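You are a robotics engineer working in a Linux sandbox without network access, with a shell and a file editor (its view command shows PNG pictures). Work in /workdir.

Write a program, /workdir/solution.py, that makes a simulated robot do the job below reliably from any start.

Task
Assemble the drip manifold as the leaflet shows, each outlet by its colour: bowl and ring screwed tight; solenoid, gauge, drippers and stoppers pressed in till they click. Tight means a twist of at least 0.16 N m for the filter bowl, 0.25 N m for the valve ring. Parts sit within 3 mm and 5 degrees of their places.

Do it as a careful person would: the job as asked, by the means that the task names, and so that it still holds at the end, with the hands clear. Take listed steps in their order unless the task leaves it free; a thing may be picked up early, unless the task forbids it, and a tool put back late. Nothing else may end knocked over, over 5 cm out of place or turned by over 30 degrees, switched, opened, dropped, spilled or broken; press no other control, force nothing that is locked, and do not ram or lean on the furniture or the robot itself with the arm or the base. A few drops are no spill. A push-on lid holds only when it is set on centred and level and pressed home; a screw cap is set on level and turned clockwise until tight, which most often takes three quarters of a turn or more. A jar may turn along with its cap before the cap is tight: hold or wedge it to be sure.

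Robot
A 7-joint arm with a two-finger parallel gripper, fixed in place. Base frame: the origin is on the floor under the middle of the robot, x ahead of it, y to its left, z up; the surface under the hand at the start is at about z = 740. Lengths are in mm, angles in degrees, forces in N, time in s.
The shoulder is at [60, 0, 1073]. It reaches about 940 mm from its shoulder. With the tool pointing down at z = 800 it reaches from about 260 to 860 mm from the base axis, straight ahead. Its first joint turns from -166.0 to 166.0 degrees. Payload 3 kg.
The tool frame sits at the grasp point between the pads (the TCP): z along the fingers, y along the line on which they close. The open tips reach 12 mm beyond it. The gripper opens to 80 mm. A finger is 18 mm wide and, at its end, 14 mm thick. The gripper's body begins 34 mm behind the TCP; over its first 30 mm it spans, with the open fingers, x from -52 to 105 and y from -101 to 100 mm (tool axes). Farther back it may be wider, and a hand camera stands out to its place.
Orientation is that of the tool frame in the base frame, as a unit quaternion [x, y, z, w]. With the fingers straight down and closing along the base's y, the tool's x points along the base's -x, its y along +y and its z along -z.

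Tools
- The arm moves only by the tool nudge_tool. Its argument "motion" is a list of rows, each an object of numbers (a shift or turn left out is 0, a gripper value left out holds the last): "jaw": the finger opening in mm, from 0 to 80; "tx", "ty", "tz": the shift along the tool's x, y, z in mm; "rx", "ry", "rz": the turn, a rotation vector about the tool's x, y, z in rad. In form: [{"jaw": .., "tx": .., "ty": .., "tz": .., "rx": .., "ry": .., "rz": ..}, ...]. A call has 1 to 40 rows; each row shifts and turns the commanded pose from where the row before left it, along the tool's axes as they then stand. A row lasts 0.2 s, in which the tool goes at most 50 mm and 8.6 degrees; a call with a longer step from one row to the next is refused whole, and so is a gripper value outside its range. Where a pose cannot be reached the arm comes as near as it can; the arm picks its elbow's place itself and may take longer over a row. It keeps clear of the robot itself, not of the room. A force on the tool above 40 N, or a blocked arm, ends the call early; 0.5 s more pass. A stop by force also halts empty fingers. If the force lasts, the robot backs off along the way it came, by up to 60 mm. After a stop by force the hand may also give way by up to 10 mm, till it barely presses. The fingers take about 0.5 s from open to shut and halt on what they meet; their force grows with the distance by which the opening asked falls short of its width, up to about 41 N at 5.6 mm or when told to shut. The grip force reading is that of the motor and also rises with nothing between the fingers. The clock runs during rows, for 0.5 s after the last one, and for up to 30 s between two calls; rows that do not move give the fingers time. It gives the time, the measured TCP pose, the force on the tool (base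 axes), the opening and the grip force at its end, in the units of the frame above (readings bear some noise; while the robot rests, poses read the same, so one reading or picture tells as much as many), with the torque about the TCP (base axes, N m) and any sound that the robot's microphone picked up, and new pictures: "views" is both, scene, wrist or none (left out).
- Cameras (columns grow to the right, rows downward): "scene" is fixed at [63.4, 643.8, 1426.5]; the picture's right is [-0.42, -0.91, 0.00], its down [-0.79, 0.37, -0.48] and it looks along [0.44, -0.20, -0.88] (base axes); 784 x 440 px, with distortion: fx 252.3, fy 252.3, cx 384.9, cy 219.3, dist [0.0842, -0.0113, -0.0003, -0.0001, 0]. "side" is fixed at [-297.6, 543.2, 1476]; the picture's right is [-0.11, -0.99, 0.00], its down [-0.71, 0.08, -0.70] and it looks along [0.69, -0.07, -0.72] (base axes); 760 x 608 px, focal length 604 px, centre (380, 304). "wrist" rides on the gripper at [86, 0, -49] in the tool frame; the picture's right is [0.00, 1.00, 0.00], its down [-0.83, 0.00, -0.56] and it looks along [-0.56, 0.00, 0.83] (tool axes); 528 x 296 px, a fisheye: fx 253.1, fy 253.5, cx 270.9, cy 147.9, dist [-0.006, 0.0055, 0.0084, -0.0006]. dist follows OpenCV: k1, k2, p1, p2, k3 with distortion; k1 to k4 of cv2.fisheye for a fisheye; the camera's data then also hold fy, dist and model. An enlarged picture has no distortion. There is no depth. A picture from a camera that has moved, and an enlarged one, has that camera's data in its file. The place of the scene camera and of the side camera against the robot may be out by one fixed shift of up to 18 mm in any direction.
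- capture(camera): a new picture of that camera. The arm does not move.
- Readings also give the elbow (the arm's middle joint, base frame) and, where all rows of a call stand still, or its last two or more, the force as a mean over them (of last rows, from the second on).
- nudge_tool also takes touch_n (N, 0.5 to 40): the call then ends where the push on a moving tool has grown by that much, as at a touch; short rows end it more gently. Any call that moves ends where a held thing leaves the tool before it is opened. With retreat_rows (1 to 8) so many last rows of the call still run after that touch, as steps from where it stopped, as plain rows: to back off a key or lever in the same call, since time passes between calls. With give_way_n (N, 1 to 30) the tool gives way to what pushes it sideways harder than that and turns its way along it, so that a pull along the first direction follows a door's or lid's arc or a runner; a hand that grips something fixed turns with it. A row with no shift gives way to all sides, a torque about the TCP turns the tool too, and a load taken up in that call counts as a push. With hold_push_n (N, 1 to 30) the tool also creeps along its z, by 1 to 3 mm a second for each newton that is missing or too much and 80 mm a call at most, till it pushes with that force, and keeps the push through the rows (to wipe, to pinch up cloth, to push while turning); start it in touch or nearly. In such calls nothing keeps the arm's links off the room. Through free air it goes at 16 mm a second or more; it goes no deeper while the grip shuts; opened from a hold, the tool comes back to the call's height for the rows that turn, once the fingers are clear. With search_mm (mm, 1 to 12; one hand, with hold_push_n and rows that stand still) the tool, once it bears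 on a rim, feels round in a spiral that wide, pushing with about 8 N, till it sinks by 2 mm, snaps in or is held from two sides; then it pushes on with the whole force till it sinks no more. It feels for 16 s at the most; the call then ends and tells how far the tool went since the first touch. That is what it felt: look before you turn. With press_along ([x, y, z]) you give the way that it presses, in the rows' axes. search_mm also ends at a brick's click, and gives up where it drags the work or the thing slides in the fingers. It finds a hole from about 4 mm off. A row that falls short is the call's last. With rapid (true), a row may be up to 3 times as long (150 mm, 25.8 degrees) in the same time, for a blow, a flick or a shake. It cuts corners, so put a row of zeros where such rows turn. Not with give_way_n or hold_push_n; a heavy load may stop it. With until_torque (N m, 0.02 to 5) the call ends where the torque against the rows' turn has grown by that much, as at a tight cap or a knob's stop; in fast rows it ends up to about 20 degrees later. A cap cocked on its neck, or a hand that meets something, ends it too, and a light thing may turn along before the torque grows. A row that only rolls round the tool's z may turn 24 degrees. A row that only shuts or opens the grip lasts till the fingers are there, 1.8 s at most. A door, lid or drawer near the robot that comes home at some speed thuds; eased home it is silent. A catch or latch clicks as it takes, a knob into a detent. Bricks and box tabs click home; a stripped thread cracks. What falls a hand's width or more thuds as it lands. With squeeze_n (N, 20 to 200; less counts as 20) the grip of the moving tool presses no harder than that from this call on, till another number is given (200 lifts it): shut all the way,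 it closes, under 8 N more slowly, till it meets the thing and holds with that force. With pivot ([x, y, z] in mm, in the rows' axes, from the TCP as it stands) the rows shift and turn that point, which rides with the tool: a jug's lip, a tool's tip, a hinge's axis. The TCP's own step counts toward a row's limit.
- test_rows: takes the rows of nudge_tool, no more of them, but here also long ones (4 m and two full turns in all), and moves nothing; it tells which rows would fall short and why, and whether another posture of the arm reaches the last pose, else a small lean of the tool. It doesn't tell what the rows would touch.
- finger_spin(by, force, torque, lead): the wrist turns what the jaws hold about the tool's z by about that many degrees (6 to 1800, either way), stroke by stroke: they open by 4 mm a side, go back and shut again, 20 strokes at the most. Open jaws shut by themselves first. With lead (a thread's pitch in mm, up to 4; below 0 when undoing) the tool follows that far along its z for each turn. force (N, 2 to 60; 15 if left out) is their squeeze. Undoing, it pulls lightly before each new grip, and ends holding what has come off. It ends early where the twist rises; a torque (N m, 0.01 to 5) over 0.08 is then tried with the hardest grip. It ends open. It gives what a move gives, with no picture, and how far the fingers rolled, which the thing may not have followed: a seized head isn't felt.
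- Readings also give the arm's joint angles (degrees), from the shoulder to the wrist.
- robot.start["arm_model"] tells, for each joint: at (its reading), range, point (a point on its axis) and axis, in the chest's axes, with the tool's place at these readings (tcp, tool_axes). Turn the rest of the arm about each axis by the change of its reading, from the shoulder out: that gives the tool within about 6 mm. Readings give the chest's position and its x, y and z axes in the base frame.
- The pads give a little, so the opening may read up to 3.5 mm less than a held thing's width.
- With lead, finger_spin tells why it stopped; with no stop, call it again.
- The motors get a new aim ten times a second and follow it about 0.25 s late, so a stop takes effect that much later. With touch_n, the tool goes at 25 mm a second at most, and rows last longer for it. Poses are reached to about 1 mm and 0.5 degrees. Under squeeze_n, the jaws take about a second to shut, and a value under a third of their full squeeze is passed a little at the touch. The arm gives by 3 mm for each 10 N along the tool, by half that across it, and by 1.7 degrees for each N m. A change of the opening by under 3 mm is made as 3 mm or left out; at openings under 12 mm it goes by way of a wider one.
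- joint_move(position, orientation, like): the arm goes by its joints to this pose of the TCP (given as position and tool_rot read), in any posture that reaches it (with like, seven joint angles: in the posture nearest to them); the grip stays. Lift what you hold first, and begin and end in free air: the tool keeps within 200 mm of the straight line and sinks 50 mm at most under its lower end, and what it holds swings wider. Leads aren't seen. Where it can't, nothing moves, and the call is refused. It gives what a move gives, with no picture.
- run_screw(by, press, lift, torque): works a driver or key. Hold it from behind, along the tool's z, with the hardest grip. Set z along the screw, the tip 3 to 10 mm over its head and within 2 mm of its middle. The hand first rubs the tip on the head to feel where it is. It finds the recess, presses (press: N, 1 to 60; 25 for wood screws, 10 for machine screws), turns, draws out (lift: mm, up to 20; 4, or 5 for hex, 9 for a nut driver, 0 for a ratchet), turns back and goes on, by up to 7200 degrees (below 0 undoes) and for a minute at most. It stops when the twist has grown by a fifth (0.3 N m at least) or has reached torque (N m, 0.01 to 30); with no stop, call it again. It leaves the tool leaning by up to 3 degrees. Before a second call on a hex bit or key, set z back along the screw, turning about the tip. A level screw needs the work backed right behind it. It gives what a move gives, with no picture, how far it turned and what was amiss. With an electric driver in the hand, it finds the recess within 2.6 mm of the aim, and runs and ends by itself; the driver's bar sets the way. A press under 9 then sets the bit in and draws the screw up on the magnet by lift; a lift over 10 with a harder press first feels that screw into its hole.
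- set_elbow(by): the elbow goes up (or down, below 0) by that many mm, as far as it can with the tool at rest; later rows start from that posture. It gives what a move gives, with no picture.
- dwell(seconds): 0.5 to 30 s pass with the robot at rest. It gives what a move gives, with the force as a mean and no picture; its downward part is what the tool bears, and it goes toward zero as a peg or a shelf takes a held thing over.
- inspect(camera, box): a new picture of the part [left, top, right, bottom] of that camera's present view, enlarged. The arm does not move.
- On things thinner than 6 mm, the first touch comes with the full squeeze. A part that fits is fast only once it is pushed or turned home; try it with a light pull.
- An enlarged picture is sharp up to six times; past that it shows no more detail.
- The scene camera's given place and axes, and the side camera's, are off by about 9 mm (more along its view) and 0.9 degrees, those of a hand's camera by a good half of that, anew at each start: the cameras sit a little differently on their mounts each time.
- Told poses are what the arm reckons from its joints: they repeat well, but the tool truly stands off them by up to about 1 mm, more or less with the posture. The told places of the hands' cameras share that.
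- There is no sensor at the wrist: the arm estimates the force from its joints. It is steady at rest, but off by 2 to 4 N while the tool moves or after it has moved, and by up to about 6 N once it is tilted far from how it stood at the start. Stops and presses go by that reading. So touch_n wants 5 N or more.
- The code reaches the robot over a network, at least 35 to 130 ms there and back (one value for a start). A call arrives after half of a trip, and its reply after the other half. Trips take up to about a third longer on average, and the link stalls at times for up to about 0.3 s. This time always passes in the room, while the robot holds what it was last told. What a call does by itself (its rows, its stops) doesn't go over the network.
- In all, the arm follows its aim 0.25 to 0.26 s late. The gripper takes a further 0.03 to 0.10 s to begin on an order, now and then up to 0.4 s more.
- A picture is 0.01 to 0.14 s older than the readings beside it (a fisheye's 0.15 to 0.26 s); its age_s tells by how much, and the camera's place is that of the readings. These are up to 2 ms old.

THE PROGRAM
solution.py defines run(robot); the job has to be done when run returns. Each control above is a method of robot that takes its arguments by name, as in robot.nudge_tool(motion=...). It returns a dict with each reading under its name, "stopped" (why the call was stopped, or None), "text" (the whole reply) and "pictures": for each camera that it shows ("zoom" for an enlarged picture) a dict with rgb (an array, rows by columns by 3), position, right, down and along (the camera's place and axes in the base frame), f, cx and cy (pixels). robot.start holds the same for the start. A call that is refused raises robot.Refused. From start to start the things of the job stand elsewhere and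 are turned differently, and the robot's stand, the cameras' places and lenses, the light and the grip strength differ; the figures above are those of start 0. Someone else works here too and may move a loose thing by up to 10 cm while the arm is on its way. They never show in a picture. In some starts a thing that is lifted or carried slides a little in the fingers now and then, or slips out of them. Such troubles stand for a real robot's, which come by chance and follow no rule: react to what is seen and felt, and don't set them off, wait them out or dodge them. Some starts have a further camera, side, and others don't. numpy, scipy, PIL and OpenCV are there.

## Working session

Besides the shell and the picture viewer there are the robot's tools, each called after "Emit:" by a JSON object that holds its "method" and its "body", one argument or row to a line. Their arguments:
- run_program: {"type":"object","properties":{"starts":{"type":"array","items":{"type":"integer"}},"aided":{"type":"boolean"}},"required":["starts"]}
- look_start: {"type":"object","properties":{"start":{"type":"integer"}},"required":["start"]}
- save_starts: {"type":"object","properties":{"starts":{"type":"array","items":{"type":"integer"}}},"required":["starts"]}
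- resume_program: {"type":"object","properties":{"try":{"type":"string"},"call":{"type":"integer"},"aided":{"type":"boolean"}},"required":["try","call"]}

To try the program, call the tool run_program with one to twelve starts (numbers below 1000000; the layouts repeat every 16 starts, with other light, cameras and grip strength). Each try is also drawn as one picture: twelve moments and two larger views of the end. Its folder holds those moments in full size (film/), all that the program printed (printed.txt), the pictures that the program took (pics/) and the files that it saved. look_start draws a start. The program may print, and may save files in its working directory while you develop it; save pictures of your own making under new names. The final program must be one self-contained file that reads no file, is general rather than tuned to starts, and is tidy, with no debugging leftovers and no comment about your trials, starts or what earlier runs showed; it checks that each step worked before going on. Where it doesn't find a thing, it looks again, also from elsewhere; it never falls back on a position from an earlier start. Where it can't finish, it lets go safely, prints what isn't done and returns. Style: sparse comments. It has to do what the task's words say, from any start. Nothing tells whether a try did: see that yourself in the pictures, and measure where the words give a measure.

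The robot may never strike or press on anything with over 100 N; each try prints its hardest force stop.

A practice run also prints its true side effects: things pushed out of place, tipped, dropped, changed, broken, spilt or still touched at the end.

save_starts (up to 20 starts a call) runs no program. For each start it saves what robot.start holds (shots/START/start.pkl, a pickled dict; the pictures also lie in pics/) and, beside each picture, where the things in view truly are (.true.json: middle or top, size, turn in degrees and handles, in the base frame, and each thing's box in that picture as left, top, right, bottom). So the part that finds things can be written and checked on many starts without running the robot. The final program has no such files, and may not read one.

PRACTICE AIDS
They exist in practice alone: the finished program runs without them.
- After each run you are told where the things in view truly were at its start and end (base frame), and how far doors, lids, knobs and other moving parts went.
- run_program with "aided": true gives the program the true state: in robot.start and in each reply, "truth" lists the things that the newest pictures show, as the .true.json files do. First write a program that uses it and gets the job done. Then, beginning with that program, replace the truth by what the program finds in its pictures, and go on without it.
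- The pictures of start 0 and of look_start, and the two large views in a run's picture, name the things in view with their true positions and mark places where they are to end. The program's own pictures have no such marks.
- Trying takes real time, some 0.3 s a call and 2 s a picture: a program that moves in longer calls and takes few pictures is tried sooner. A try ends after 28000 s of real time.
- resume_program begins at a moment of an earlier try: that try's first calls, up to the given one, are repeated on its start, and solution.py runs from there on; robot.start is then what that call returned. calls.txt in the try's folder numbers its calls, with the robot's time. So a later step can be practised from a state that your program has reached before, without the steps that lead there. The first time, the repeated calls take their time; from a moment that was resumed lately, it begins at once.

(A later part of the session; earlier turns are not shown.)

Emit:
{"method": "run_program", "body": {
  "starts": [212,213,214,215,216,217,218,219,220,221,222,223]
}}

```text
start 212: the program ran to its end; ended at 1365 s after 1140 calls; force stops 0; side effects: none; picture: runs/030_start212/film.png
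truly, at the start (base frame, mm): filter screen middle [280.0, 816.0, 775.0], turned -38.0 degrees; valve diaphragm middle [232.0, 396.0, 749.0], turned -9.0 degrees; diaphragm spring middle [402.0, 647.0, 749.0], turned -129.0 degrees; valve bonnet middle [328.0, 322.0, 756.0], turned -56.0 degrees; filter bowl middle [398.0, 278.0, 763.0], turned -3.0 degrees; valve ring middle [205.0, 596.0, 749.0], turned 117.0 degrees; valve solenoid middle [705.0, 319.0, 753.0], turned 83.0 degrees; pressure gauge middle [579.0, -8.0, 758.0], turned 65.0 degrees; red dripper middle [541.0, 163.0, 750.0], turned -100.0 degrees; blue dripper middle [479.0, 176.0, 750.0], turned 46.0 degrees; black outlet stopper middle [379.0, 213.0, 752.0], turned 113.0 degrees; green dripper middle [535.0, 37.0, 750.0], turned 104.0 degrees; green dripper middle [825.0, 315.0, 750.0], turned -161.0 degrees; red dripper middle [824.0, 53.0, 750.0], turned -31.0 degrees; blue dripper middle [635.0, 205.0, 750.0], turned -54.0 degrees; black outlet stopper middle [695.0, 137.0, 752.0], turned 122.0 degrees
truly, at the end (base frame, mm): filter screen middle [354.0, 496.0, 805.0], turned -134.0 degrees; valve diaphragm middle [409.0, 441.0, 810.0], turned -55.0 degrees; diaphragm spring middle [409.0, 441.0, 814.0], turned -105.0 degrees; valve bonnet middle [408.0, 442.0, 824.0], turned -61.0 degrees; filter bowl middle [354.0, 497.0, 826.0], turned 41.0 degrees; valve ring middle [409.0, 441.0, 807.0], turned 93.0 degrees; valve solenoid middle [408.0, 442.0, 855.0], turned 48.0 degrees; pressure gauge middle [455.0, 394.0, 808.0], turned -75.0 degrees; red dripper middle [480.0, 340.0, 813.0], turned -50.0 degrees; blue dripper middle [566.0, 313.0, 813.0], turned -44.0 degrees; black outlet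 stopper middle [536.0, 283.0, 807.0], turned 118.0 degrees; green dripper middle [510.0, 369.0, 813.0], turned 27.0 degrees; green dripper middle [564.0, 255.0, 813.0], turned -36.0 degrees; red dripper middle [538.0, 341.0, 813.0], turned 7.0 degrees; blue dripper middle [508.0, 311.0, 813.0], turned -74.0 degrees; black outlet stopper middle [594.0, 284.0, 807.0], turned 172.0 degrees

start 213: the program ran to its end; ended at 1156 s after 973 calls; force stops 0; side effects: none; picture: runs/030_start213/film.png
truly, at the start (base frame, mm): filter screen middle [621.0, 18.0, 775.0], turned 138.0 degrees; valve diaphragm middle [590.0, -174.0, 749.0], turned 104.0 degrees; diaphragm spring middle [695.0, -291.0, 749.0], turned -179.0 degrees; valve bonnet middle [498.0, 6.0, 756.0], turned 94.0 degrees; filter bowl middle [607.0, -358.0, 763.0], turned -100.0 degrees; valve ring middle [816.0, -260.0, 749.0], turned -65.0 degrees; valve solenoid middle [43.0, -467.0, 753.0], turned 20.0 degrees; pressure gauge middle [318.0, -797.0, 758.0], turned 123.0 degrees; red dripper middle [461.0, -442.0, 750.0], turned 63.0 degrees; blue dripper middle [208.0, -291.0, 750.0], turned 33.0 degrees; black outlet stopper middle [238.0, -376.0, 752.0], turned -8.0 degrees; green dripper middle [52.0, -714.0, 750.0], turned -62.0 degrees; green dripper middle [314.0, -706.0, 750.0], turned 6.0 degrees; red dripper middle [-106.0, -620.0, 750.0], turned -151.0 degrees; blue dripper middle [-39.0, -504.0, 750.0], turned 130.0 degrees; black outlet stopper middle [183.0, -603.0, 752.0], turned -55.0 degrees
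truly, at the end (base frame, mm): filter screen middle [495.0, -280.0, 805.0], turned 73.0 degrees; valve diaphragm middle [441.0, -335.0, 810.0], turned 61.0 degrees; diaphragm spring middle [440.0, -335.0, 814.0], turned -179.0 degrees; valve bonnet middle [440.0, -335.0, 824.0], turned 19.0 degrees; filter bowl middle [495.0, -280.0, 826.0], turned -10.0 degrees; valve ring middle [440.0, -335.0, 807.0], turned -68.0 degrees; valve solenoid middle [440.0, -335.0, 855.0], turned -76.0 degrees; pressure gauge middle [394.0, -382.0, 808.0], turned -117.0 degrees; red dripper middle [340.0, -407.0, 813.0], turned -157.0 degrees; blue dripper middle [313.0, -493.0, 813.0], turned -123.0 degrees; black outlet stopper middle [285.0, -522.0, 807.0], turned -58.0 degrees; green dripper middle [369.0, -437.0, 813.0], turned -97.0 degrees; green dripper middle [255.0, -492.0, 813.0], turned -126.0 degrees; red dripper middle [341.0, -465.0, 813.0], turned -106.0 degrees; blue dripper middle [311.0, -435.0, 813.0], turned -108.0 degrees; black outlet stopper middle [283.0, -464.0, 807.0], turned -5.0 degrees

start 214: the program ran to its end; ended at 1201 s after 1102 calls; force stops 0; side effects: none; picture: runs/030_start214/film.png
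truly, at the start (base frame, mm): filter screen middle [666.0, 536.0, 775.0], turned -60.0 degrees; valve diaphragm middle [671.0, 182.0, 749.0], turned -95.0 degrees; diaphragm spring middle [710.0, 330.0, 749.0], turned -179.0 degrees; valve bonnet middle [436.0, 433.0, 756.0], turned -40.0 degrees; filter bowl middle [651.0, 409.0, 763.0], turned 149.0 degrees; valve ring middle [368.0, 248.0, 749.0], turned 130.0 degrees; valve solenoid middle [693.0, -121.0, 753.0], turned -120.0 degrees; pressure gauge middle [762.0, -235.0, 758.0], turned 113.0 degrees; red dripper middle [451.0, 122.0, 750.0], turned 139.0 degrees; blue dripper middle [327.0, -236.0, 750.0], turned -48.0 degrees; black outlet stopper middle [423.0, -51.0, 752.0], turned -57.0 degrees; green dripper middle [778.0, -339.0, 750.0], turned 115.0 degrees; green dripper middle [684.0, -203.0, 750.0], turned 136.0 degrees; red dripper middle [723.0, -301.0, 750.0], turned -21.0 degrees; blue dripper middle [546.0, -455.0, 750.0], turned -118.0 degrees; black outlet stopper middle [377.0, -80.0, 752.0], turned -77.0 degrees
truly, at the end (base frame, mm): filter screen middle [549.0, 199.0, 805.0], turned -9.0 degrees; valve diaphragm middle [550.0, 120.0, 810.0], turned -125.0 degrees; valve bonnet middle [550.0, 121.0, 824.0], turned -105.0 degrees; filter bowl middle [549.0, 199.0, 826.0], turned 69.0 degrees; valve ring middle [549.0, 121.0, 807.0], turned 134.0 degrees; valve solenoid middle [550.0, 121.0, 855.0], turned 46.0 degrees; pressure gauge middle [549.0, 55.0, 808.0], turned -43.0 degrees; red dripper middle [529.0, -1.0, 813.0], turned -76.0 degrees; blue dripper middle [529.0, -41.0, 813.0], turned -114.0 degrees; black outlet stopper middle [529.0, -81.0, 807.0], turned -24.0 degrees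; green dripper middle [529.0, -121.0, 813.0], turned -95.0 degrees; green dripper middle [571.0, -1.0, 813.0], turned -51.0 degrees; red dripper middle [571.0, -41.0, 813.0], turned -37.0 degrees; blue dripper middle [571.0, -81.0, 813.0], turned -161.0 degrees; black outlet stopper middle [571.0, -121.0, 807.0], turned -7.0 degrees; drip manifold body middle [549.0, 50.0, 775.0], turned -90.0 degrees

start 215: the program ran to its end; ended at 1122 s after 992 calls; force stops 0; side effects: none; picture: runs/030_start215/film.png
truly, at the start (base frame, mm): filter screen middle [-2.0, 761.0, 775.0], turned 115.0 degrees; valve diaphragm middle [272.0, 698.0, 749.0], turned -130.0 degrees; diaphragm spring middle [364.0, 277.0, 749.0], turned -102.0 degrees; valve bonnet middle [225.0, 792.0, 756.0], turned -86.0 degrees; filter bowl middle [219.0, 429.0, 763.0], turned 100.0 degrees; valve ring middle [102.0, 512.0, 749.0], turned 112.0 degrees; valve solenoid middle [699.0, 82.0, 753.0], turned 17.0 degrees; pressure gauge middle [420.0, 162.0, 758.0], turned 159.0 degrees; red dripper middle [444.0, 101.0, 750.0], turned -40.0 degrees; blue dripper middle [573.0, 483.0, 750.0], turned -41.0 degrees; black outlet stopper middle [607.0, -23.0, 752.0], turned 41.0 degrees; green dripper middle [315.0, 361.0, 750.0], turned 147.0 degrees; green dripper middle [308.0, 260.0, 750.0], turned 19.0 degrees; red dripper middle [490.0, 59.0, 750.0], turned -8.0 degrees; blue dripper middle [670.0, 169.0, 750.0], turned -6.0 degrees; black outlet stopper middle [422.0, 260.0, 752.0], turned -14.0 degrees
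truly, at the end (base frame, mm): filter screen middle [283.0, 566.0, 805.0], turned 100.0 degrees; valve diaphragm middle [339.0, 510.0, 810.0], turned -130.0 degrees; diaphragm spring middle [340.0, 510.0, 814.0], turned -77.0 degrees; valve bonnet middle [339.0, 510.0, 824.0], turned -66.0 degrees; filter bowl middle [283.0, 565.0, 826.0], turned 155.0 degrees; valve ring middle [339.0, 510.0, 807.0], turned 70.0 degrees; valve solenoid middle [339.0, 510.0, 855.0], turned -5.0 degrees; pressure gauge middle [385.0, 464.0, 808.0], turned 4.0 degrees; red dripper middle [468.0, 411.0, 813.0], turned -2.0 degrees; blue dripper middle [438.0, 381.0, 813.0], turned -65.0 degrees; black outlet stopper middle [467.0, 353.0, 807.0], turned 113.0 degrees; green dripper middle [495.0, 324.0, 813.0], turned -2.0 degrees; green dripper middle [440.0, 439.0, 813.0], turned -4.0 degrees; red dripper middle [410.0, 409.0, 813.0], turned -77.0 degrees; blue dripper middle [496.0, 382.0, 813.0], turned -19.0 degrees; black outlet stopper middle [525.0, 354.0, 807.0], turned -8.0 degrees

start 216: the program ran to its end; ended at 1359 s after 1206 calls; force stops 0; side effects: none; picture: runs/030_start216/film.png
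truly, at the start (base frame, mm): filter screen middle [289.0, 837.0, 775.0], turned -172.0 degrees; valve diaphragm middle [146.0, 526.0, 749.0], turned 96.0 degrees; diaphragm spring middle [147.0, 614.0, 749.0], turned -108.0 degrees; valve bonnet middle [242.0, 613.0, 756.0], turned 38.0 degrees; filter bowl middle [452.0, 742.0, 763.0], turned -163.0 degrees; valve ring middle [285.0, 398.0, 749.0], turned 33.0 degrees; valve solenoid middle [738.0, 417.0, 753.0], turned -92.0 degrees; pressure gauge middle [585.0, 564.0, 758.0], turned -19.0 degrees; red dripper middle [534.0, 323.0, 750.0], turned -151.0 degrees; blue dripper middle [407.0, 429.0, 750.0], turned -154.0 degrees; black outlet stopper middle [861.0, 191.0, 752.0], turned -120.0 degrees; green dripper middle [427.0, 223.0, 750.0], turned 22.0 degrees; green dripper middle [797.0, 49.0, 750.0], turned -170.0 degrees; red dripper middle [803.0, 142.0, 750.0], turned -120.0 degrees; blue dripper middle [643.0, 472.0, 750.0], turned -175.0 degrees; black outlet stopper middle [439.0, 364.0, 752.0], turned 117.0 degrees
truly, at the end (base frame, mm): filter screen middle [389.0, 597.0, 805.0], turned 112.0 degrees; valve diaphragm middle [445.0, 543.0, 810.0], turned 86.0 degrees; diaphragm spring middle [445.0, 542.0, 814.0], turned -163.0 degrees; valve bonnet middle [444.0, 543.0, 824.0], turned 39.0 degrees; filter bowl middle [389.0, 598.0, 826.0], turned 144.0 degrees; valve ring middle [444.0, 543.0, 807.0], turned 67.0 degrees; valve solenoid middle [444.0, 543.0, 855.0], turned -100.0 degrees; pressure gauge middle [491.0, 496.0, 808.0], turned 127.0 degrees; red dripper middle [516.0, 442.0, 813.0], turned -53.0 degrees; blue dripper middle [602.0, 416.0, 813.0], turned -46.0 degrees; black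 outlet stopper middle [631.0, 387.0, 807.0], turned -140.0 degrees; green dripper middle [545.0, 472.0, 813.0], turned -24.0 degrees; green dripper middle [601.0, 358.0, 813.0], turned -69.0 degrees; red dripper middle [574.0, 444.0, 813.0], turned -33.0 degrees; blue dripper middle [544.0, 414.0, 813.0], turned 72.0 degrees; black outlet stopper middle [573.0, 386.0, 807.0], turned 152.0 degrees

start 217: the program ran to its end; ended at 1193 s after 1075 calls; force stops 0; side effects: none; picture: runs/030_start217/film.png
truly, at the start (base frame, mm): filter screen middle [309.0, 673.0, 775.0], turned 52.0 degrees; valve diaphragm middle [139.0, 756.0, 749.0], turned -38.0 degrees; diaphragm spring middle [-42.0, 797.0, 749.0], turned 36.0 degrees; valve bonnet middle [143.0, 471.0, 756.0], turned -107.0 degrees; filter bowl middle [42.0, 635.0, 763.0], turned -151.0 degrees; valve ring middle [103.0, 564.0, 749.0], turned 38.0 degrees; valve solenoid middle [631.0, 227.0, 753.0], turned -25.0 degrees; pressure gauge middle [570.0, 415.0, 758.0], turned 130.0 degrees; red dripper middle [424.0, 568.0, 750.0], turned -25.0 degrees; blue dripper middle [425.0, 165.0, 750.0], turned -94.0 degrees; black outlet stopper middle [706.0, 119.0, 752.0], turned 55.0 degrees; green dripper middle [478.0, 80.0, 750.0], turned -70.0 degrees; green dripper middle [407.0, 257.0, 750.0], turned -124.0 degrees; red dripper middle [542.0, 80.0, 750.0], turned -169.0 degrees; blue dripper middle [293.0, 335.0, 750.0], turned 164.0 degrees; black outlet stopper middle [260.0, 376.0, 752.0], turned 20.0 degrees
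truly, at the end (base frame, mm): filter screen middle [246.0, 600.0, 805.0], turned 77.0 degrees; valve diaphragm middle [300.0, 545.0, 810.0], turned -63.0 degrees; diaphragm spring middle [300.0, 546.0, 814.0], turned -23.0 degrees; valve bonnet middle [300.0, 545.0, 824.0], turned -102.0 degrees; filter bowl middle [245.0, 600.0, 826.0], turned -155.0 degrees; valve ring middle [301.0, 546.0, 807.0], turned 83.0 degrees; valve solenoid middle [300.0, 545.0, 855.0], turned 15.0 degrees; pressure gauge middle [348.0, 499.0, 808.0], turned 80.0 degrees; red dripper middle [373.0, 445.0, 813.0], turned -76.0 degrees; blue dripper middle [401.0, 417.0, 813.0], turned -21.0 degrees; black outlet stopper middle [487.0, 390.0, 807.0], turned 95.0 degrees; green dripper middle [402.0, 475.0, 813.0], turned -2.0 degrees; green dripper middle [458.0, 360.0, 813.0], turned -23.0 degrees; red dripper middle [431.0, 446.0, 813.0], turned 6.0 degrees; blue dripper middle [459.0, 418.0, 813.0], turned 7.0 degrees; black outlet stopper middle [429.0, 388.0, 807.0], turned 42.0 degrees

start 218: the program ran to its end; ended at 1121 s after 993 calls; force stops 0; side effects: none; picture: runs/030_start218/film.png
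truly, at the start (base frame, mm): filter screen middle [101.0, 702.0, 775.0], turned -137.0 degrees; valve diaphragm middle [224.0, 703.0, 749.0], turned 83.0 degrees; diaphragm spring middle [190.0, 773.0, 749.0], turned 70.0 degrees; valve bonnet middle [126.0, 456.0, 756.0], turned 58.0 degrees; filter bowl middle [-3.0, 680.0, 763.0], turned 86.0 degrees; valve ring middle [-70.0, 616.0, 749.0], turned -72.0 degrees; valve solenoid middle [656.0, 193.0, 753.0], turned -128.0 degrees; pressure gauge middle [610.0, 108.0, 758.0], turned -33.0 degrees; red dripper middle [170.0, 306.0, 750.0], turned -43.0 degrees; blue dripper middle [610.0, 364.0, 750.0], turned 58.0 degrees; black outlet stopper middle [584.0, 192.0, 752.0], turned -62.0 degrees; green dripper middle [540.0, 225.0, 750.0], turned 95.0 degrees; green dripper middle [227.0, 280.0, 750.0], turned -172.0 degrees; red dripper middle [373.0, 125.0, 750.0], turned -68.0 degrees; blue dripper middle [282.0, 234.0, 750.0], turned -127.0 degrees; black outlet stopper middle [253.0, 377.0, 752.0], turned -116.0 degrees
truly, at the end (base frame, mm): filter screen middle [178.0, 601.0, 805.0], turned -115.0 degrees; valve diaphragm middle [233.0, 545.0, 810.0], turned 107.0 degrees; diaphragm spring middle [234.0, 546.0, 814.0], turned 78.0 degrees; valve bonnet middle [233.0, 546.0, 824.0], turned 63.0 degrees; filter bowl middle [178.0, 601.0, 826.0], turned 137.0 degrees; valve ring middle [233.0, 546.0, 807.0], turned -90.0 degrees; valve solenoid middle [233.0, 546.0, 855.0], turned 5.0 degrees; pressure gauge middle [279.0, 499.0, 808.0], turned -176.0 degrees; red dripper middle [362.0, 446.0, 813.0], turned -5.0 degrees; blue dripper middle [332.0, 416.0, 813.0], turned -44.0 degrees; black outlet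 stopper middle [418.0, 389.0, 807.0], turned -65.0 degrees; green dripper middle [388.0, 359.0, 813.0], turned -38.0 degrees; green dripper middle [334.0, 474.0, 813.0], turned -12.0 degrees; red dripper middle [304.0, 444.0, 813.0], turned -54.0 degrees; blue dripper middle [390.0, 417.0, 813.0], turned -15.0 degrees; black outlet stopper middle [360.0, 388.0, 807.0], turned -171.0 degrees

start 219: the program ran to its end; ended at 1123 s after 996 calls; force stops 0; side effects: none; picture: runs/030_start219/film.png
truly, at the start (base frame, mm): filter screen middle [567.0, 475.0, 775.0], turned 34.0 degrees; valve diaphragm middle [678.0, 232.0, 749.0], turned 130.0 degrees; diaphragm spring middle [477.0, 243.0, 749.0], turned 172.0 degrees; valve bonnet middle [401.0, 129.0, 756.0], turned -73.0 degrees; filter bowl middle [566.0, 279.0, 763.0], turned -33.0 degrees; valve ring middle [419.0, 400.0, 749.0], turned 162.0 degrees; valve solenoid middle [461.0, -15.0, 753.0], turned -92.0 degrees; pressure gauge middle [713.0, -412.0, 758.0], turned -155.0 degrees; red dripper middle [539.0, -531.0, 750.0], turned -94.0 degrees; blue dripper middle [369.0, -323.0, 750.0], turned 104.0 degrees; black outlet stopper middle [546.0, -260.0, 752.0], turned 66.0 degrees; green dripper middle [345.0, -172.0, 750.0], turned -136.0 degrees; green dripper middle [442.0, -239.0, 750.0], turned 93.0 degrees; red dripper middle [407.0, -68.0, 750.0], turned -145.0 degrees; blue dripper middle [350.0, -249.0, 750.0], turned -135.0 degrees; black outlet stopper middle [340.0, -112.0, 752.0], turned -97.0 degrees
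truly, at the end (base frame, mm): filter screen middle [549.0, 152.0, 805.0], turned 25.0 degrees; valve diaphragm middle [548.0, 75.0, 810.0], turned 161.0 degrees; diaphragm spring middle [549.0, 75.0, 814.0], turned 168.0 degrees; valve bonnet middle [549.0, 75.0, 824.0], turned -33.0 degrees; filter bowl middle [548.0, 153.0, 826.0], turned -16.0 degrees; valve ring middle [549.0, 75.0, 807.0], turned 126.0 degrees; valve solenoid middle [549.0, 75.0, 855.0], turned -42.0 degrees; pressure gauge middle [549.0, 9.0, 808.0], turned 81.0 degrees; red dripper middle [528.0, -48.0, 813.0], turned -120.0 degrees; blue dripper middle [570.0, -127.0, 813.0], turned -52.0 degrees; black outlet stopper middle [528.0, -128.0, 807.0], turned 57.0 degrees; green dripper middle [570.0, -47.0, 813.0], turned -48.0 degrees; green dripper middle [528.0, -168.0, 813.0], turned -92.0 degrees; red dripper middle [570.0, -87.0, 813.0], turned -61.0 degrees; blue dripper middle [528.0, -88.0, 813.0], turned -112.0 degrees; black outlet stopper middle [570.0, -167.0, 807.0], turned -149.0 degrees

start 220: the program ran to its end; ended at 1197 s after 1064 calls; force stops 0; side effects: none; picture: runs/030_start220/film.png
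truly, at the start (base frame, mm): filter screen middle [638.0, 262.0, 775.0], turned -40.0 degrees; valve diaphragm middle [441.0, 114.0, 749.0], turned 20.0 degrees; diaphragm spring middle [511.0, 479.0, 749.0], turned 144.0 degrees; valve bonnet middle [476.0, 334.0, 756.0], turned 26.0 degrees; filter bowl middle [767.0, 30.0, 763.0], turned -125.0 degrees; valve ring middle [515.0, 68.0, 749.0], turned 178.0 degrees; valve solenoid middle [714.0, -299.0, 753.0], turned -178.0 degrees; pressure gauge middle [490.0, -458.0, 758.0], turned -14.0 degrees; red dripper middle [576.0, -459.0, 750.0], turned -111.0 degrees; blue dripper middle [769.0, -118.0, 750.0], turned 9.0 degrees; black outlet stopper middle [421.0, -371.0, 752.0], turned 177.0 degrees; green dripper middle [443.0, -228.0, 750.0], turned 48.0 degrees; green dripper middle [426.0, -59.0, 750.0], turned 111.0 degrees; red dripper middle [651.0, -324.0, 750.0], turned -148.0 degrees; blue dripper middle [463.0, -293.0, 750.0], turned -126.0 degrees; black outlet stopper middle [657.0, -409.0, 752.0], turned 33.0 degrees
truly, at the end (base frame, mm): filter screen middle [649.0, 150.0, 805.0], turned -66.0 degrees; valve diaphragm middle [648.0, 72.0, 810.0], turned 29.0 degrees; diaphragm spring middle [649.0, 72.0, 814.0], turned 69.0 degrees; valve bonnet middle [649.0, 72.0, 824.0], turned -33.0 degrees; filter bowl middle [648.0, 150.0, 826.0], turned -78.0 degrees; valve ring middle [648.0, 72.0, 807.0], turned -144.0 degrees; valve solenoid middle [649.0, 72.0, 855.0], turned 2.0 degrees; pressure gauge middle [648.0, 6.0, 808.0], turned -139.0 degrees; red dripper middle [627.0, -50.0, 813.0], turned -102.0 degrees; blue dripper middle [628.0, -90.0, 813.0], turned -109.0 degrees; black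 outlet stopper middle [628.0, -130.0, 807.0], turned -110.0 degrees; green dripper middle [669.0, -50.0, 813.0], turned -48.0 degrees; green dripper middle [628.0, -170.0, 813.0], turned -82.0 degrees; red dripper middle [670.0, -90.0, 813.0], turned -58.0 degrees; blue dripper middle [670.0, -130.0, 813.0], turned -81.0 degrees; black outlet stopper middle [670.0, -170.0, 807.0], turned 73.0 degrees

start 221: the program ran to its end; ended at 1198 s after 1050 calls; force stops 0; side effects: none; picture: runs/030_start221/film.png
truly, at the start (base frame, mm): filter screen middle [230.0, 649.0, 775.0], turned 64.0 degrees; valve diaphragm middle [376.0, 640.0, 749.0], turned 146.0 degrees; diaphragm spring middle [134.0, 568.0, 749.0], turned -56.0 degrees; valve bonnet middle [143.0, 496.0, 756.0], turned 134.0 degrees; filter bowl middle [204.0, 453.0, 763.0], turned 103.0 degrees; valve ring middle [68.0, 635.0, 749.0], turned -47.0 degrees; valve solenoid middle [345.0, 368.0, 753.0], turned -103.0 degrees; pressure gauge middle [638.0, 43.0, 758.0], turned 180.0 degrees; red dripper middle [525.0, 493.0, 750.0], turned -49.0 degrees; blue dripper middle [374.0, 301.0, 750.0], turned -101.0 degrees; black outlet stopper middle [440.0, 165.0, 752.0], turned 81.0 degrees; green dripper middle [551.0, 21.0, 750.0], turned 44.0 degrees; green dripper middle [287.0, 250.0, 750.0], turned 103.0 degrees; red dripper middle [595.0, 501.0, 750.0], turned 131.0 degrees; blue dripper middle [730.0, 340.0, 750.0], turned 66.0 degrees; black outlet stopper middle [279.0, 311.0, 752.0], turned -127.0 degrees
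truly, at the end (base frame, mm): filter screen middle [285.0, 566.0, 805.0], turned 34.0 degrees; valve diaphragm middle [339.0, 510.0, 810.0], turned 116.0 degrees; diaphragm spring middle [339.0, 510.0, 814.0], turned -66.0 degrees; valve bonnet middle [339.0, 510.0, 824.0], turned 138.0 degrees; filter bowl middle [285.0, 566.0, 826.0], turned 159.0 degrees; valve ring middle [340.0, 510.0, 807.0], turned -58.0 degrees; valve solenoid middle [339.0, 510.0, 855.0], turned -20.0 degrees; pressure gauge middle [386.0, 463.0, 808.0], turned 24.0 degrees; red dripper middle [410.0, 408.0, 813.0], turned -30.0 degrees; blue dripper middle [438.0, 380.0, 813.0], turned -87.0 degrees; black outlet stopper middle [524.0, 352.0, 807.0], turned 75.0 degrees; green dripper middle [440.0, 438.0, 813.0], turned -6.0 degrees; green dripper middle [494.0, 322.0, 813.0], turned -34.0 degrees; red dripper middle [468.0, 409.0, 813.0], turned 15.0 degrees; blue dripper middle [496.0, 380.0, 813.0], turned -17.0 degrees; black outlet stopper middle [466.0, 351.0, 807.0], turned -152.0 degrees

start 222: the program ran to its end; ended at 1312 s after 1173 calls; force stops 0; side effects: none; picture: runs/030_start222/film.png
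truly, at the start (base frame, mm): filter screen middle [104.0, 763.0, 775.0], turned 113.0 degrees; valve diaphragm middle [-153.0, 646.0, 749.0], turned -154.0 degrees; diaphragm spring middle [164.0, 628.0, 749.0], turned 92.0 degrees; valve bonnet middle [26.0, 548.0, 756.0], turned -126.0 degrees; filter bowl middle [142.0, 343.0, 763.0], turned -161.0 degrees; valve ring middle [63.0, 421.0, 749.0], turned 102.0 degrees; valve solenoid middle [629.0, 159.0, 753.0], turned -159.0 degrees; pressure gauge middle [605.0, 395.0, 758.0], turned 140.0 degrees; red dripper middle [530.0, 436.0, 750.0], turned -115.0 degrees; blue dripper middle [650.0, 52.0, 750.0], turned 62.0 degrees; black outlet stopper middle [732.0, 158.0, 752.0], turned -23.0 degrees; green dripper middle [391.0, 240.0, 750.0], turned -73.0 degrees; green dripper middle [297.0, 246.0, 750.0], turned 180.0 degrees; red dripper middle [347.0, 130.0, 750.0], turned 156.0 degrees; blue dripper middle [760.0, 235.0, 750.0], turned 10.0 degrees; black outlet stopper middle [234.0, 395.0, 752.0], turned 20.0 degrees
truly, at the end (base frame, mm): filter screen middle [245.0, 532.0, 805.0], turned 88.0 degrees; valve diaphragm middle [301.0, 478.0, 810.0], turned 147.0 degrees; diaphragm spring middle [301.0, 478.0, 814.0], turned 106.0 degrees; valve bonnet middle [300.0, 478.0, 824.0], turned 27.0 degrees; filter bowl middle [245.0, 533.0, 826.0], turned -167.0 degrees; valve ring middle [300.0, 477.0, 807.0], turned 136.0 degrees; valve solenoid middle [300.0, 478.0, 855.0], turned 38.0 degrees; pressure gauge middle [347.0, 431.0, 808.0], turned 60.0 degrees; red dripper middle [371.0, 376.0, 813.0], turned -67.0 degrees; blue dripper middle [400.0, 348.0, 813.0], turned -43.0 degrees; black outlet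 stopper middle [486.0, 321.0, 807.0], turned 13.0 degrees; green dripper middle [456.0, 291.0, 813.0], turned -70.0 degrees; green dripper middle [401.0, 406.0, 813.0], turned -3.0 degrees; red dripper middle [429.0, 377.0, 813.0], turned -17.0 degrees; blue dripper middle [458.0, 349.0, 813.0], turned -46.0 degrees; black outlet stopper middle [428.0, 319.0, 807.0], turned -43.0 degrees

start 223: the program ran to its end; ended at 1226 s after 1102 calls; force stops 0; side effects: none; picture: runs/030_start223/film.png
truly, at the start (base frame, mm): filter screen middle [413.0, 656.0, 775.0], turned -156.0 degrees; valve diaphragm middle [362.0, 778.0, 749.0], turned 136.0 degrees; diaphragm spring middle [326.0, 347.0, 749.0], turned 114.0 degrees; valve bonnet middle [278.0, 783.0, 756.0], turned -130.0 degrees; filter bowl middle [244.0, 622.0, 763.0], turned -19.0 degrees; valve ring middle [271.0, 428.0, 749.0], turned 175.0 degrees; valve solenoid middle [411.0, 261.0, 753.0], turned 97.0 degrees; pressure gauge middle [680.0, 2.0, 758.0], turned -145.0 degrees; red dripper middle [503.0, 108.0, 750.0], turned 171.0 degrees; blue dripper middle [621.0, 559.0, 750.0], turned 166.0 degrees; black outlet stopper middle [728.0, 35.0, 752.0], turned -11.0 degrees; green dripper middle [776.0, 439.0, 750.0], turned 132.0 degrees; green dripper middle [667.0, 386.0, 750.0], turned 60.0 degrees; red dripper middle [444.0, 335.0, 750.0], turned -43.0 degrees; blue dripper middle [567.0, 51.0, 750.0], turned -108.0 degrees; black outlet stopper middle [468.0, 196.0, 752.0], turned -163.0 degrees
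truly, at the end (base frame, mm): filter screen middle [357.0, 566.0, 805.0], turned -157.0 degrees; valve diaphragm middle [412.0, 510.0, 810.0], turned 80.0 degrees; diaphragm spring middle [412.0, 510.0, 814.0], turned 78.0 degrees; valve bonnet middle [412.0, 511.0, 824.0], turned -130.0 degrees; filter bowl middle [357.0, 566.0, 826.0], turned 57.0 degrees; valve ring middle [412.0, 511.0, 807.0], turned -168.0 degrees; valve solenoid middle [412.0, 511.0, 855.0], turned -5.0 degrees; pressure gauge middle [458.0, 464.0, 808.0], turned 134.0 degrees; red dripper middle [540.0, 410.0, 813.0], turned -23.0 degrees; blue dripper middle [510.0, 380.0, 813.0], turned -75.0 degrees; black outlet stopper middle [538.0, 352.0, 807.0], turned 50.0 degrees; green dripper middle [566.0, 323.0, 813.0], turned -24.0 degrees; green dripper middle [512.0, 438.0, 813.0], turned 28.0 degrees; red dripper middle [482.0, 409.0, 813.0], turned -54.0 degrees; blue dripper middle [568.0, 381.0, 813.0], turned -24.0 degrees; black outlet stopper middle [596.0, 353.0, 807.0], turned -138.0 degrees
```

```bash
cd /workdir/runs; ls 030_start212; for d in 030_*; do echo "== $d"; cat $d/printed.txt | cut -c1-300; done
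```

```text
calls.txt
film
film.png
pics
printed.txt
solution.py
== 030_start212
== 030_start213
== 030_start214
== 030_start215
== 030_start216
== 030_start217
== 030_start218
== 030_start219
== 030_start220
== 030_start221
== 030_start222
== 030_start223
```

View /workdir/runs/030_start214/film.png

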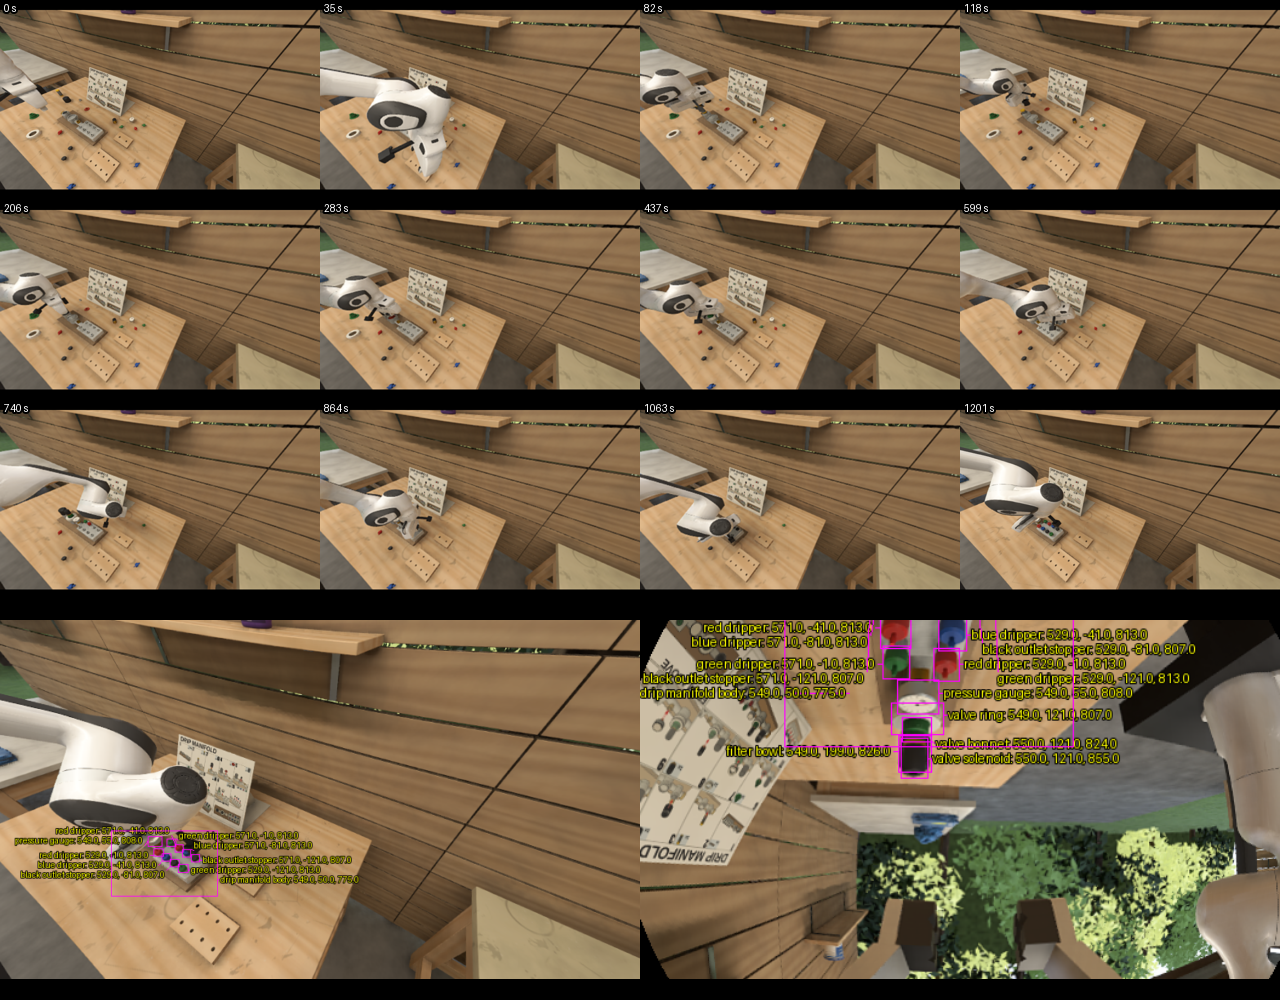

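```bash
cd /workdir/dev; cat mp.py; cat pp.py; ls ../runs/030_start214/pics | wc -l; ls ../runs/030_start214/pics | head -20; sed -n 1,5p ../runs/030_start214/calls.txt | cut -c1-250
```

```text
import sys, glob, cv2, numpy as np, os
run, lo, hi = sys.argv[1], int(sys.argv[2]), int(sys.argv[3])
S = int(os.environ.get('S', 240)); C = int(os.environ.get('C', 6))
fs = [f for f in glob.glob(f'/workdir/runs/{run}/pics/*.png') if lo <= int(os.path.basename(f).split('_')[0]) <= hi]
fs.sort(key=lambda f: int(os.path.basename(f).split('_')[0]))
only = os.environ.get('ONLY')
if only: fs = [f for f in fs if only in f]
tiles = []
for f in fs:
    im = cv2.imread(f); h, w = im.shape[:2]; s = S / max(h, w)
    im = cv2.resize(im, None, fx=s, fy=s, interpolation=cv2.INTER_AREA)
    t = np.zeros((S if not only == 'wrist' else int(S*0.57), S, 3), np.uint8); t[:im.shape[0], :im.shape[1]] = im[:t.shape[0], :S]
    cv2.putText(t, os.path.basename(f).split('_')[0], (3, 14), 0, 0.5, (0, 255, 255), 1)
    tiles.append(t)
while len(tiles) % C: tiles.append(np.zeros_like(tiles[0]))
cv2.imwrite('/workdir/m0.png', np.vstack([np.hstack(tiles[i:i + C]) for i in range(0, len(tiles), C)]))
print(len(fs))
import sys, glob, json, numpy as np, os
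run, lo, hi = sys.argv[1], int(sys.argv[2]), int(sys.argv[3])
fs = [f for f in glob.glob(f'/workdir/runs/{run}/pics/*wrist.json') if lo <= int(os.path.basename(f).split('_')[0]) <= hi]
fs.sort(key=lambda f: int(os.path.basename(f).split('_')[0]))
E = np.array([[0, 1, 0], [-0.83, 0, -0.56], [-0.56, 0, 0.83]]).T
for f in fs:
    d = json.load(open(f)); d = d.get('camera', d)
    A = np.array([d['right'], d['down'], d['along']]).T
    R = A @ np.linalg.inv(E)
    tcp = np.array(d['position']) - R @ [86, 0, -49]
    print(os.path.basename(f), tcp.round(0), 'pitch %.0f' % np.degrees(np.arcsin(np.clip(R[2, 0], -1, 1))), 'yaw %.0f' % np.degrees(np.arctan2(R[1, 0], R[0, 0])))
436
000_scene.json
000_scene.png
000_side.json
000_side.png
000_wrist.json
000_wrist.png
003_wrist.json
003_wrist.png
007_wrist.json
007_wrist.png
008_zoom.json
008_zoom.png
011_zoom.json
011_zoom.png
015_zoom.json
015_zoom.png
018_zoom.json
018_zoom.png
022_zoom.json
022_zoom.png
1 1.7 s joint_move
2 2.4 s nudge_tool
3 2.5 s capture
4 4.7 s joint_move
5 5.5 s nudge_tool
```

```bash
cd /workdir/dev; python pp.py 030_start214 150 400 | head -70; C=8 S=200 python mp.py 030_start214 190 330
```

```text
232_wrist.json [669. 181. 823.] pitch -0 yaw -150
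266_wrist.json [709. 331. 817.] pitch 52 yaw -52
277_wrist.json [708. 330. 822.] pitch 0 yaw -165
320_wrist.json [436. 431. 822.] pitch -0 yaw -105
368_wrist.json [366. 247. 818.] pitch 0 yaw -135
23
```

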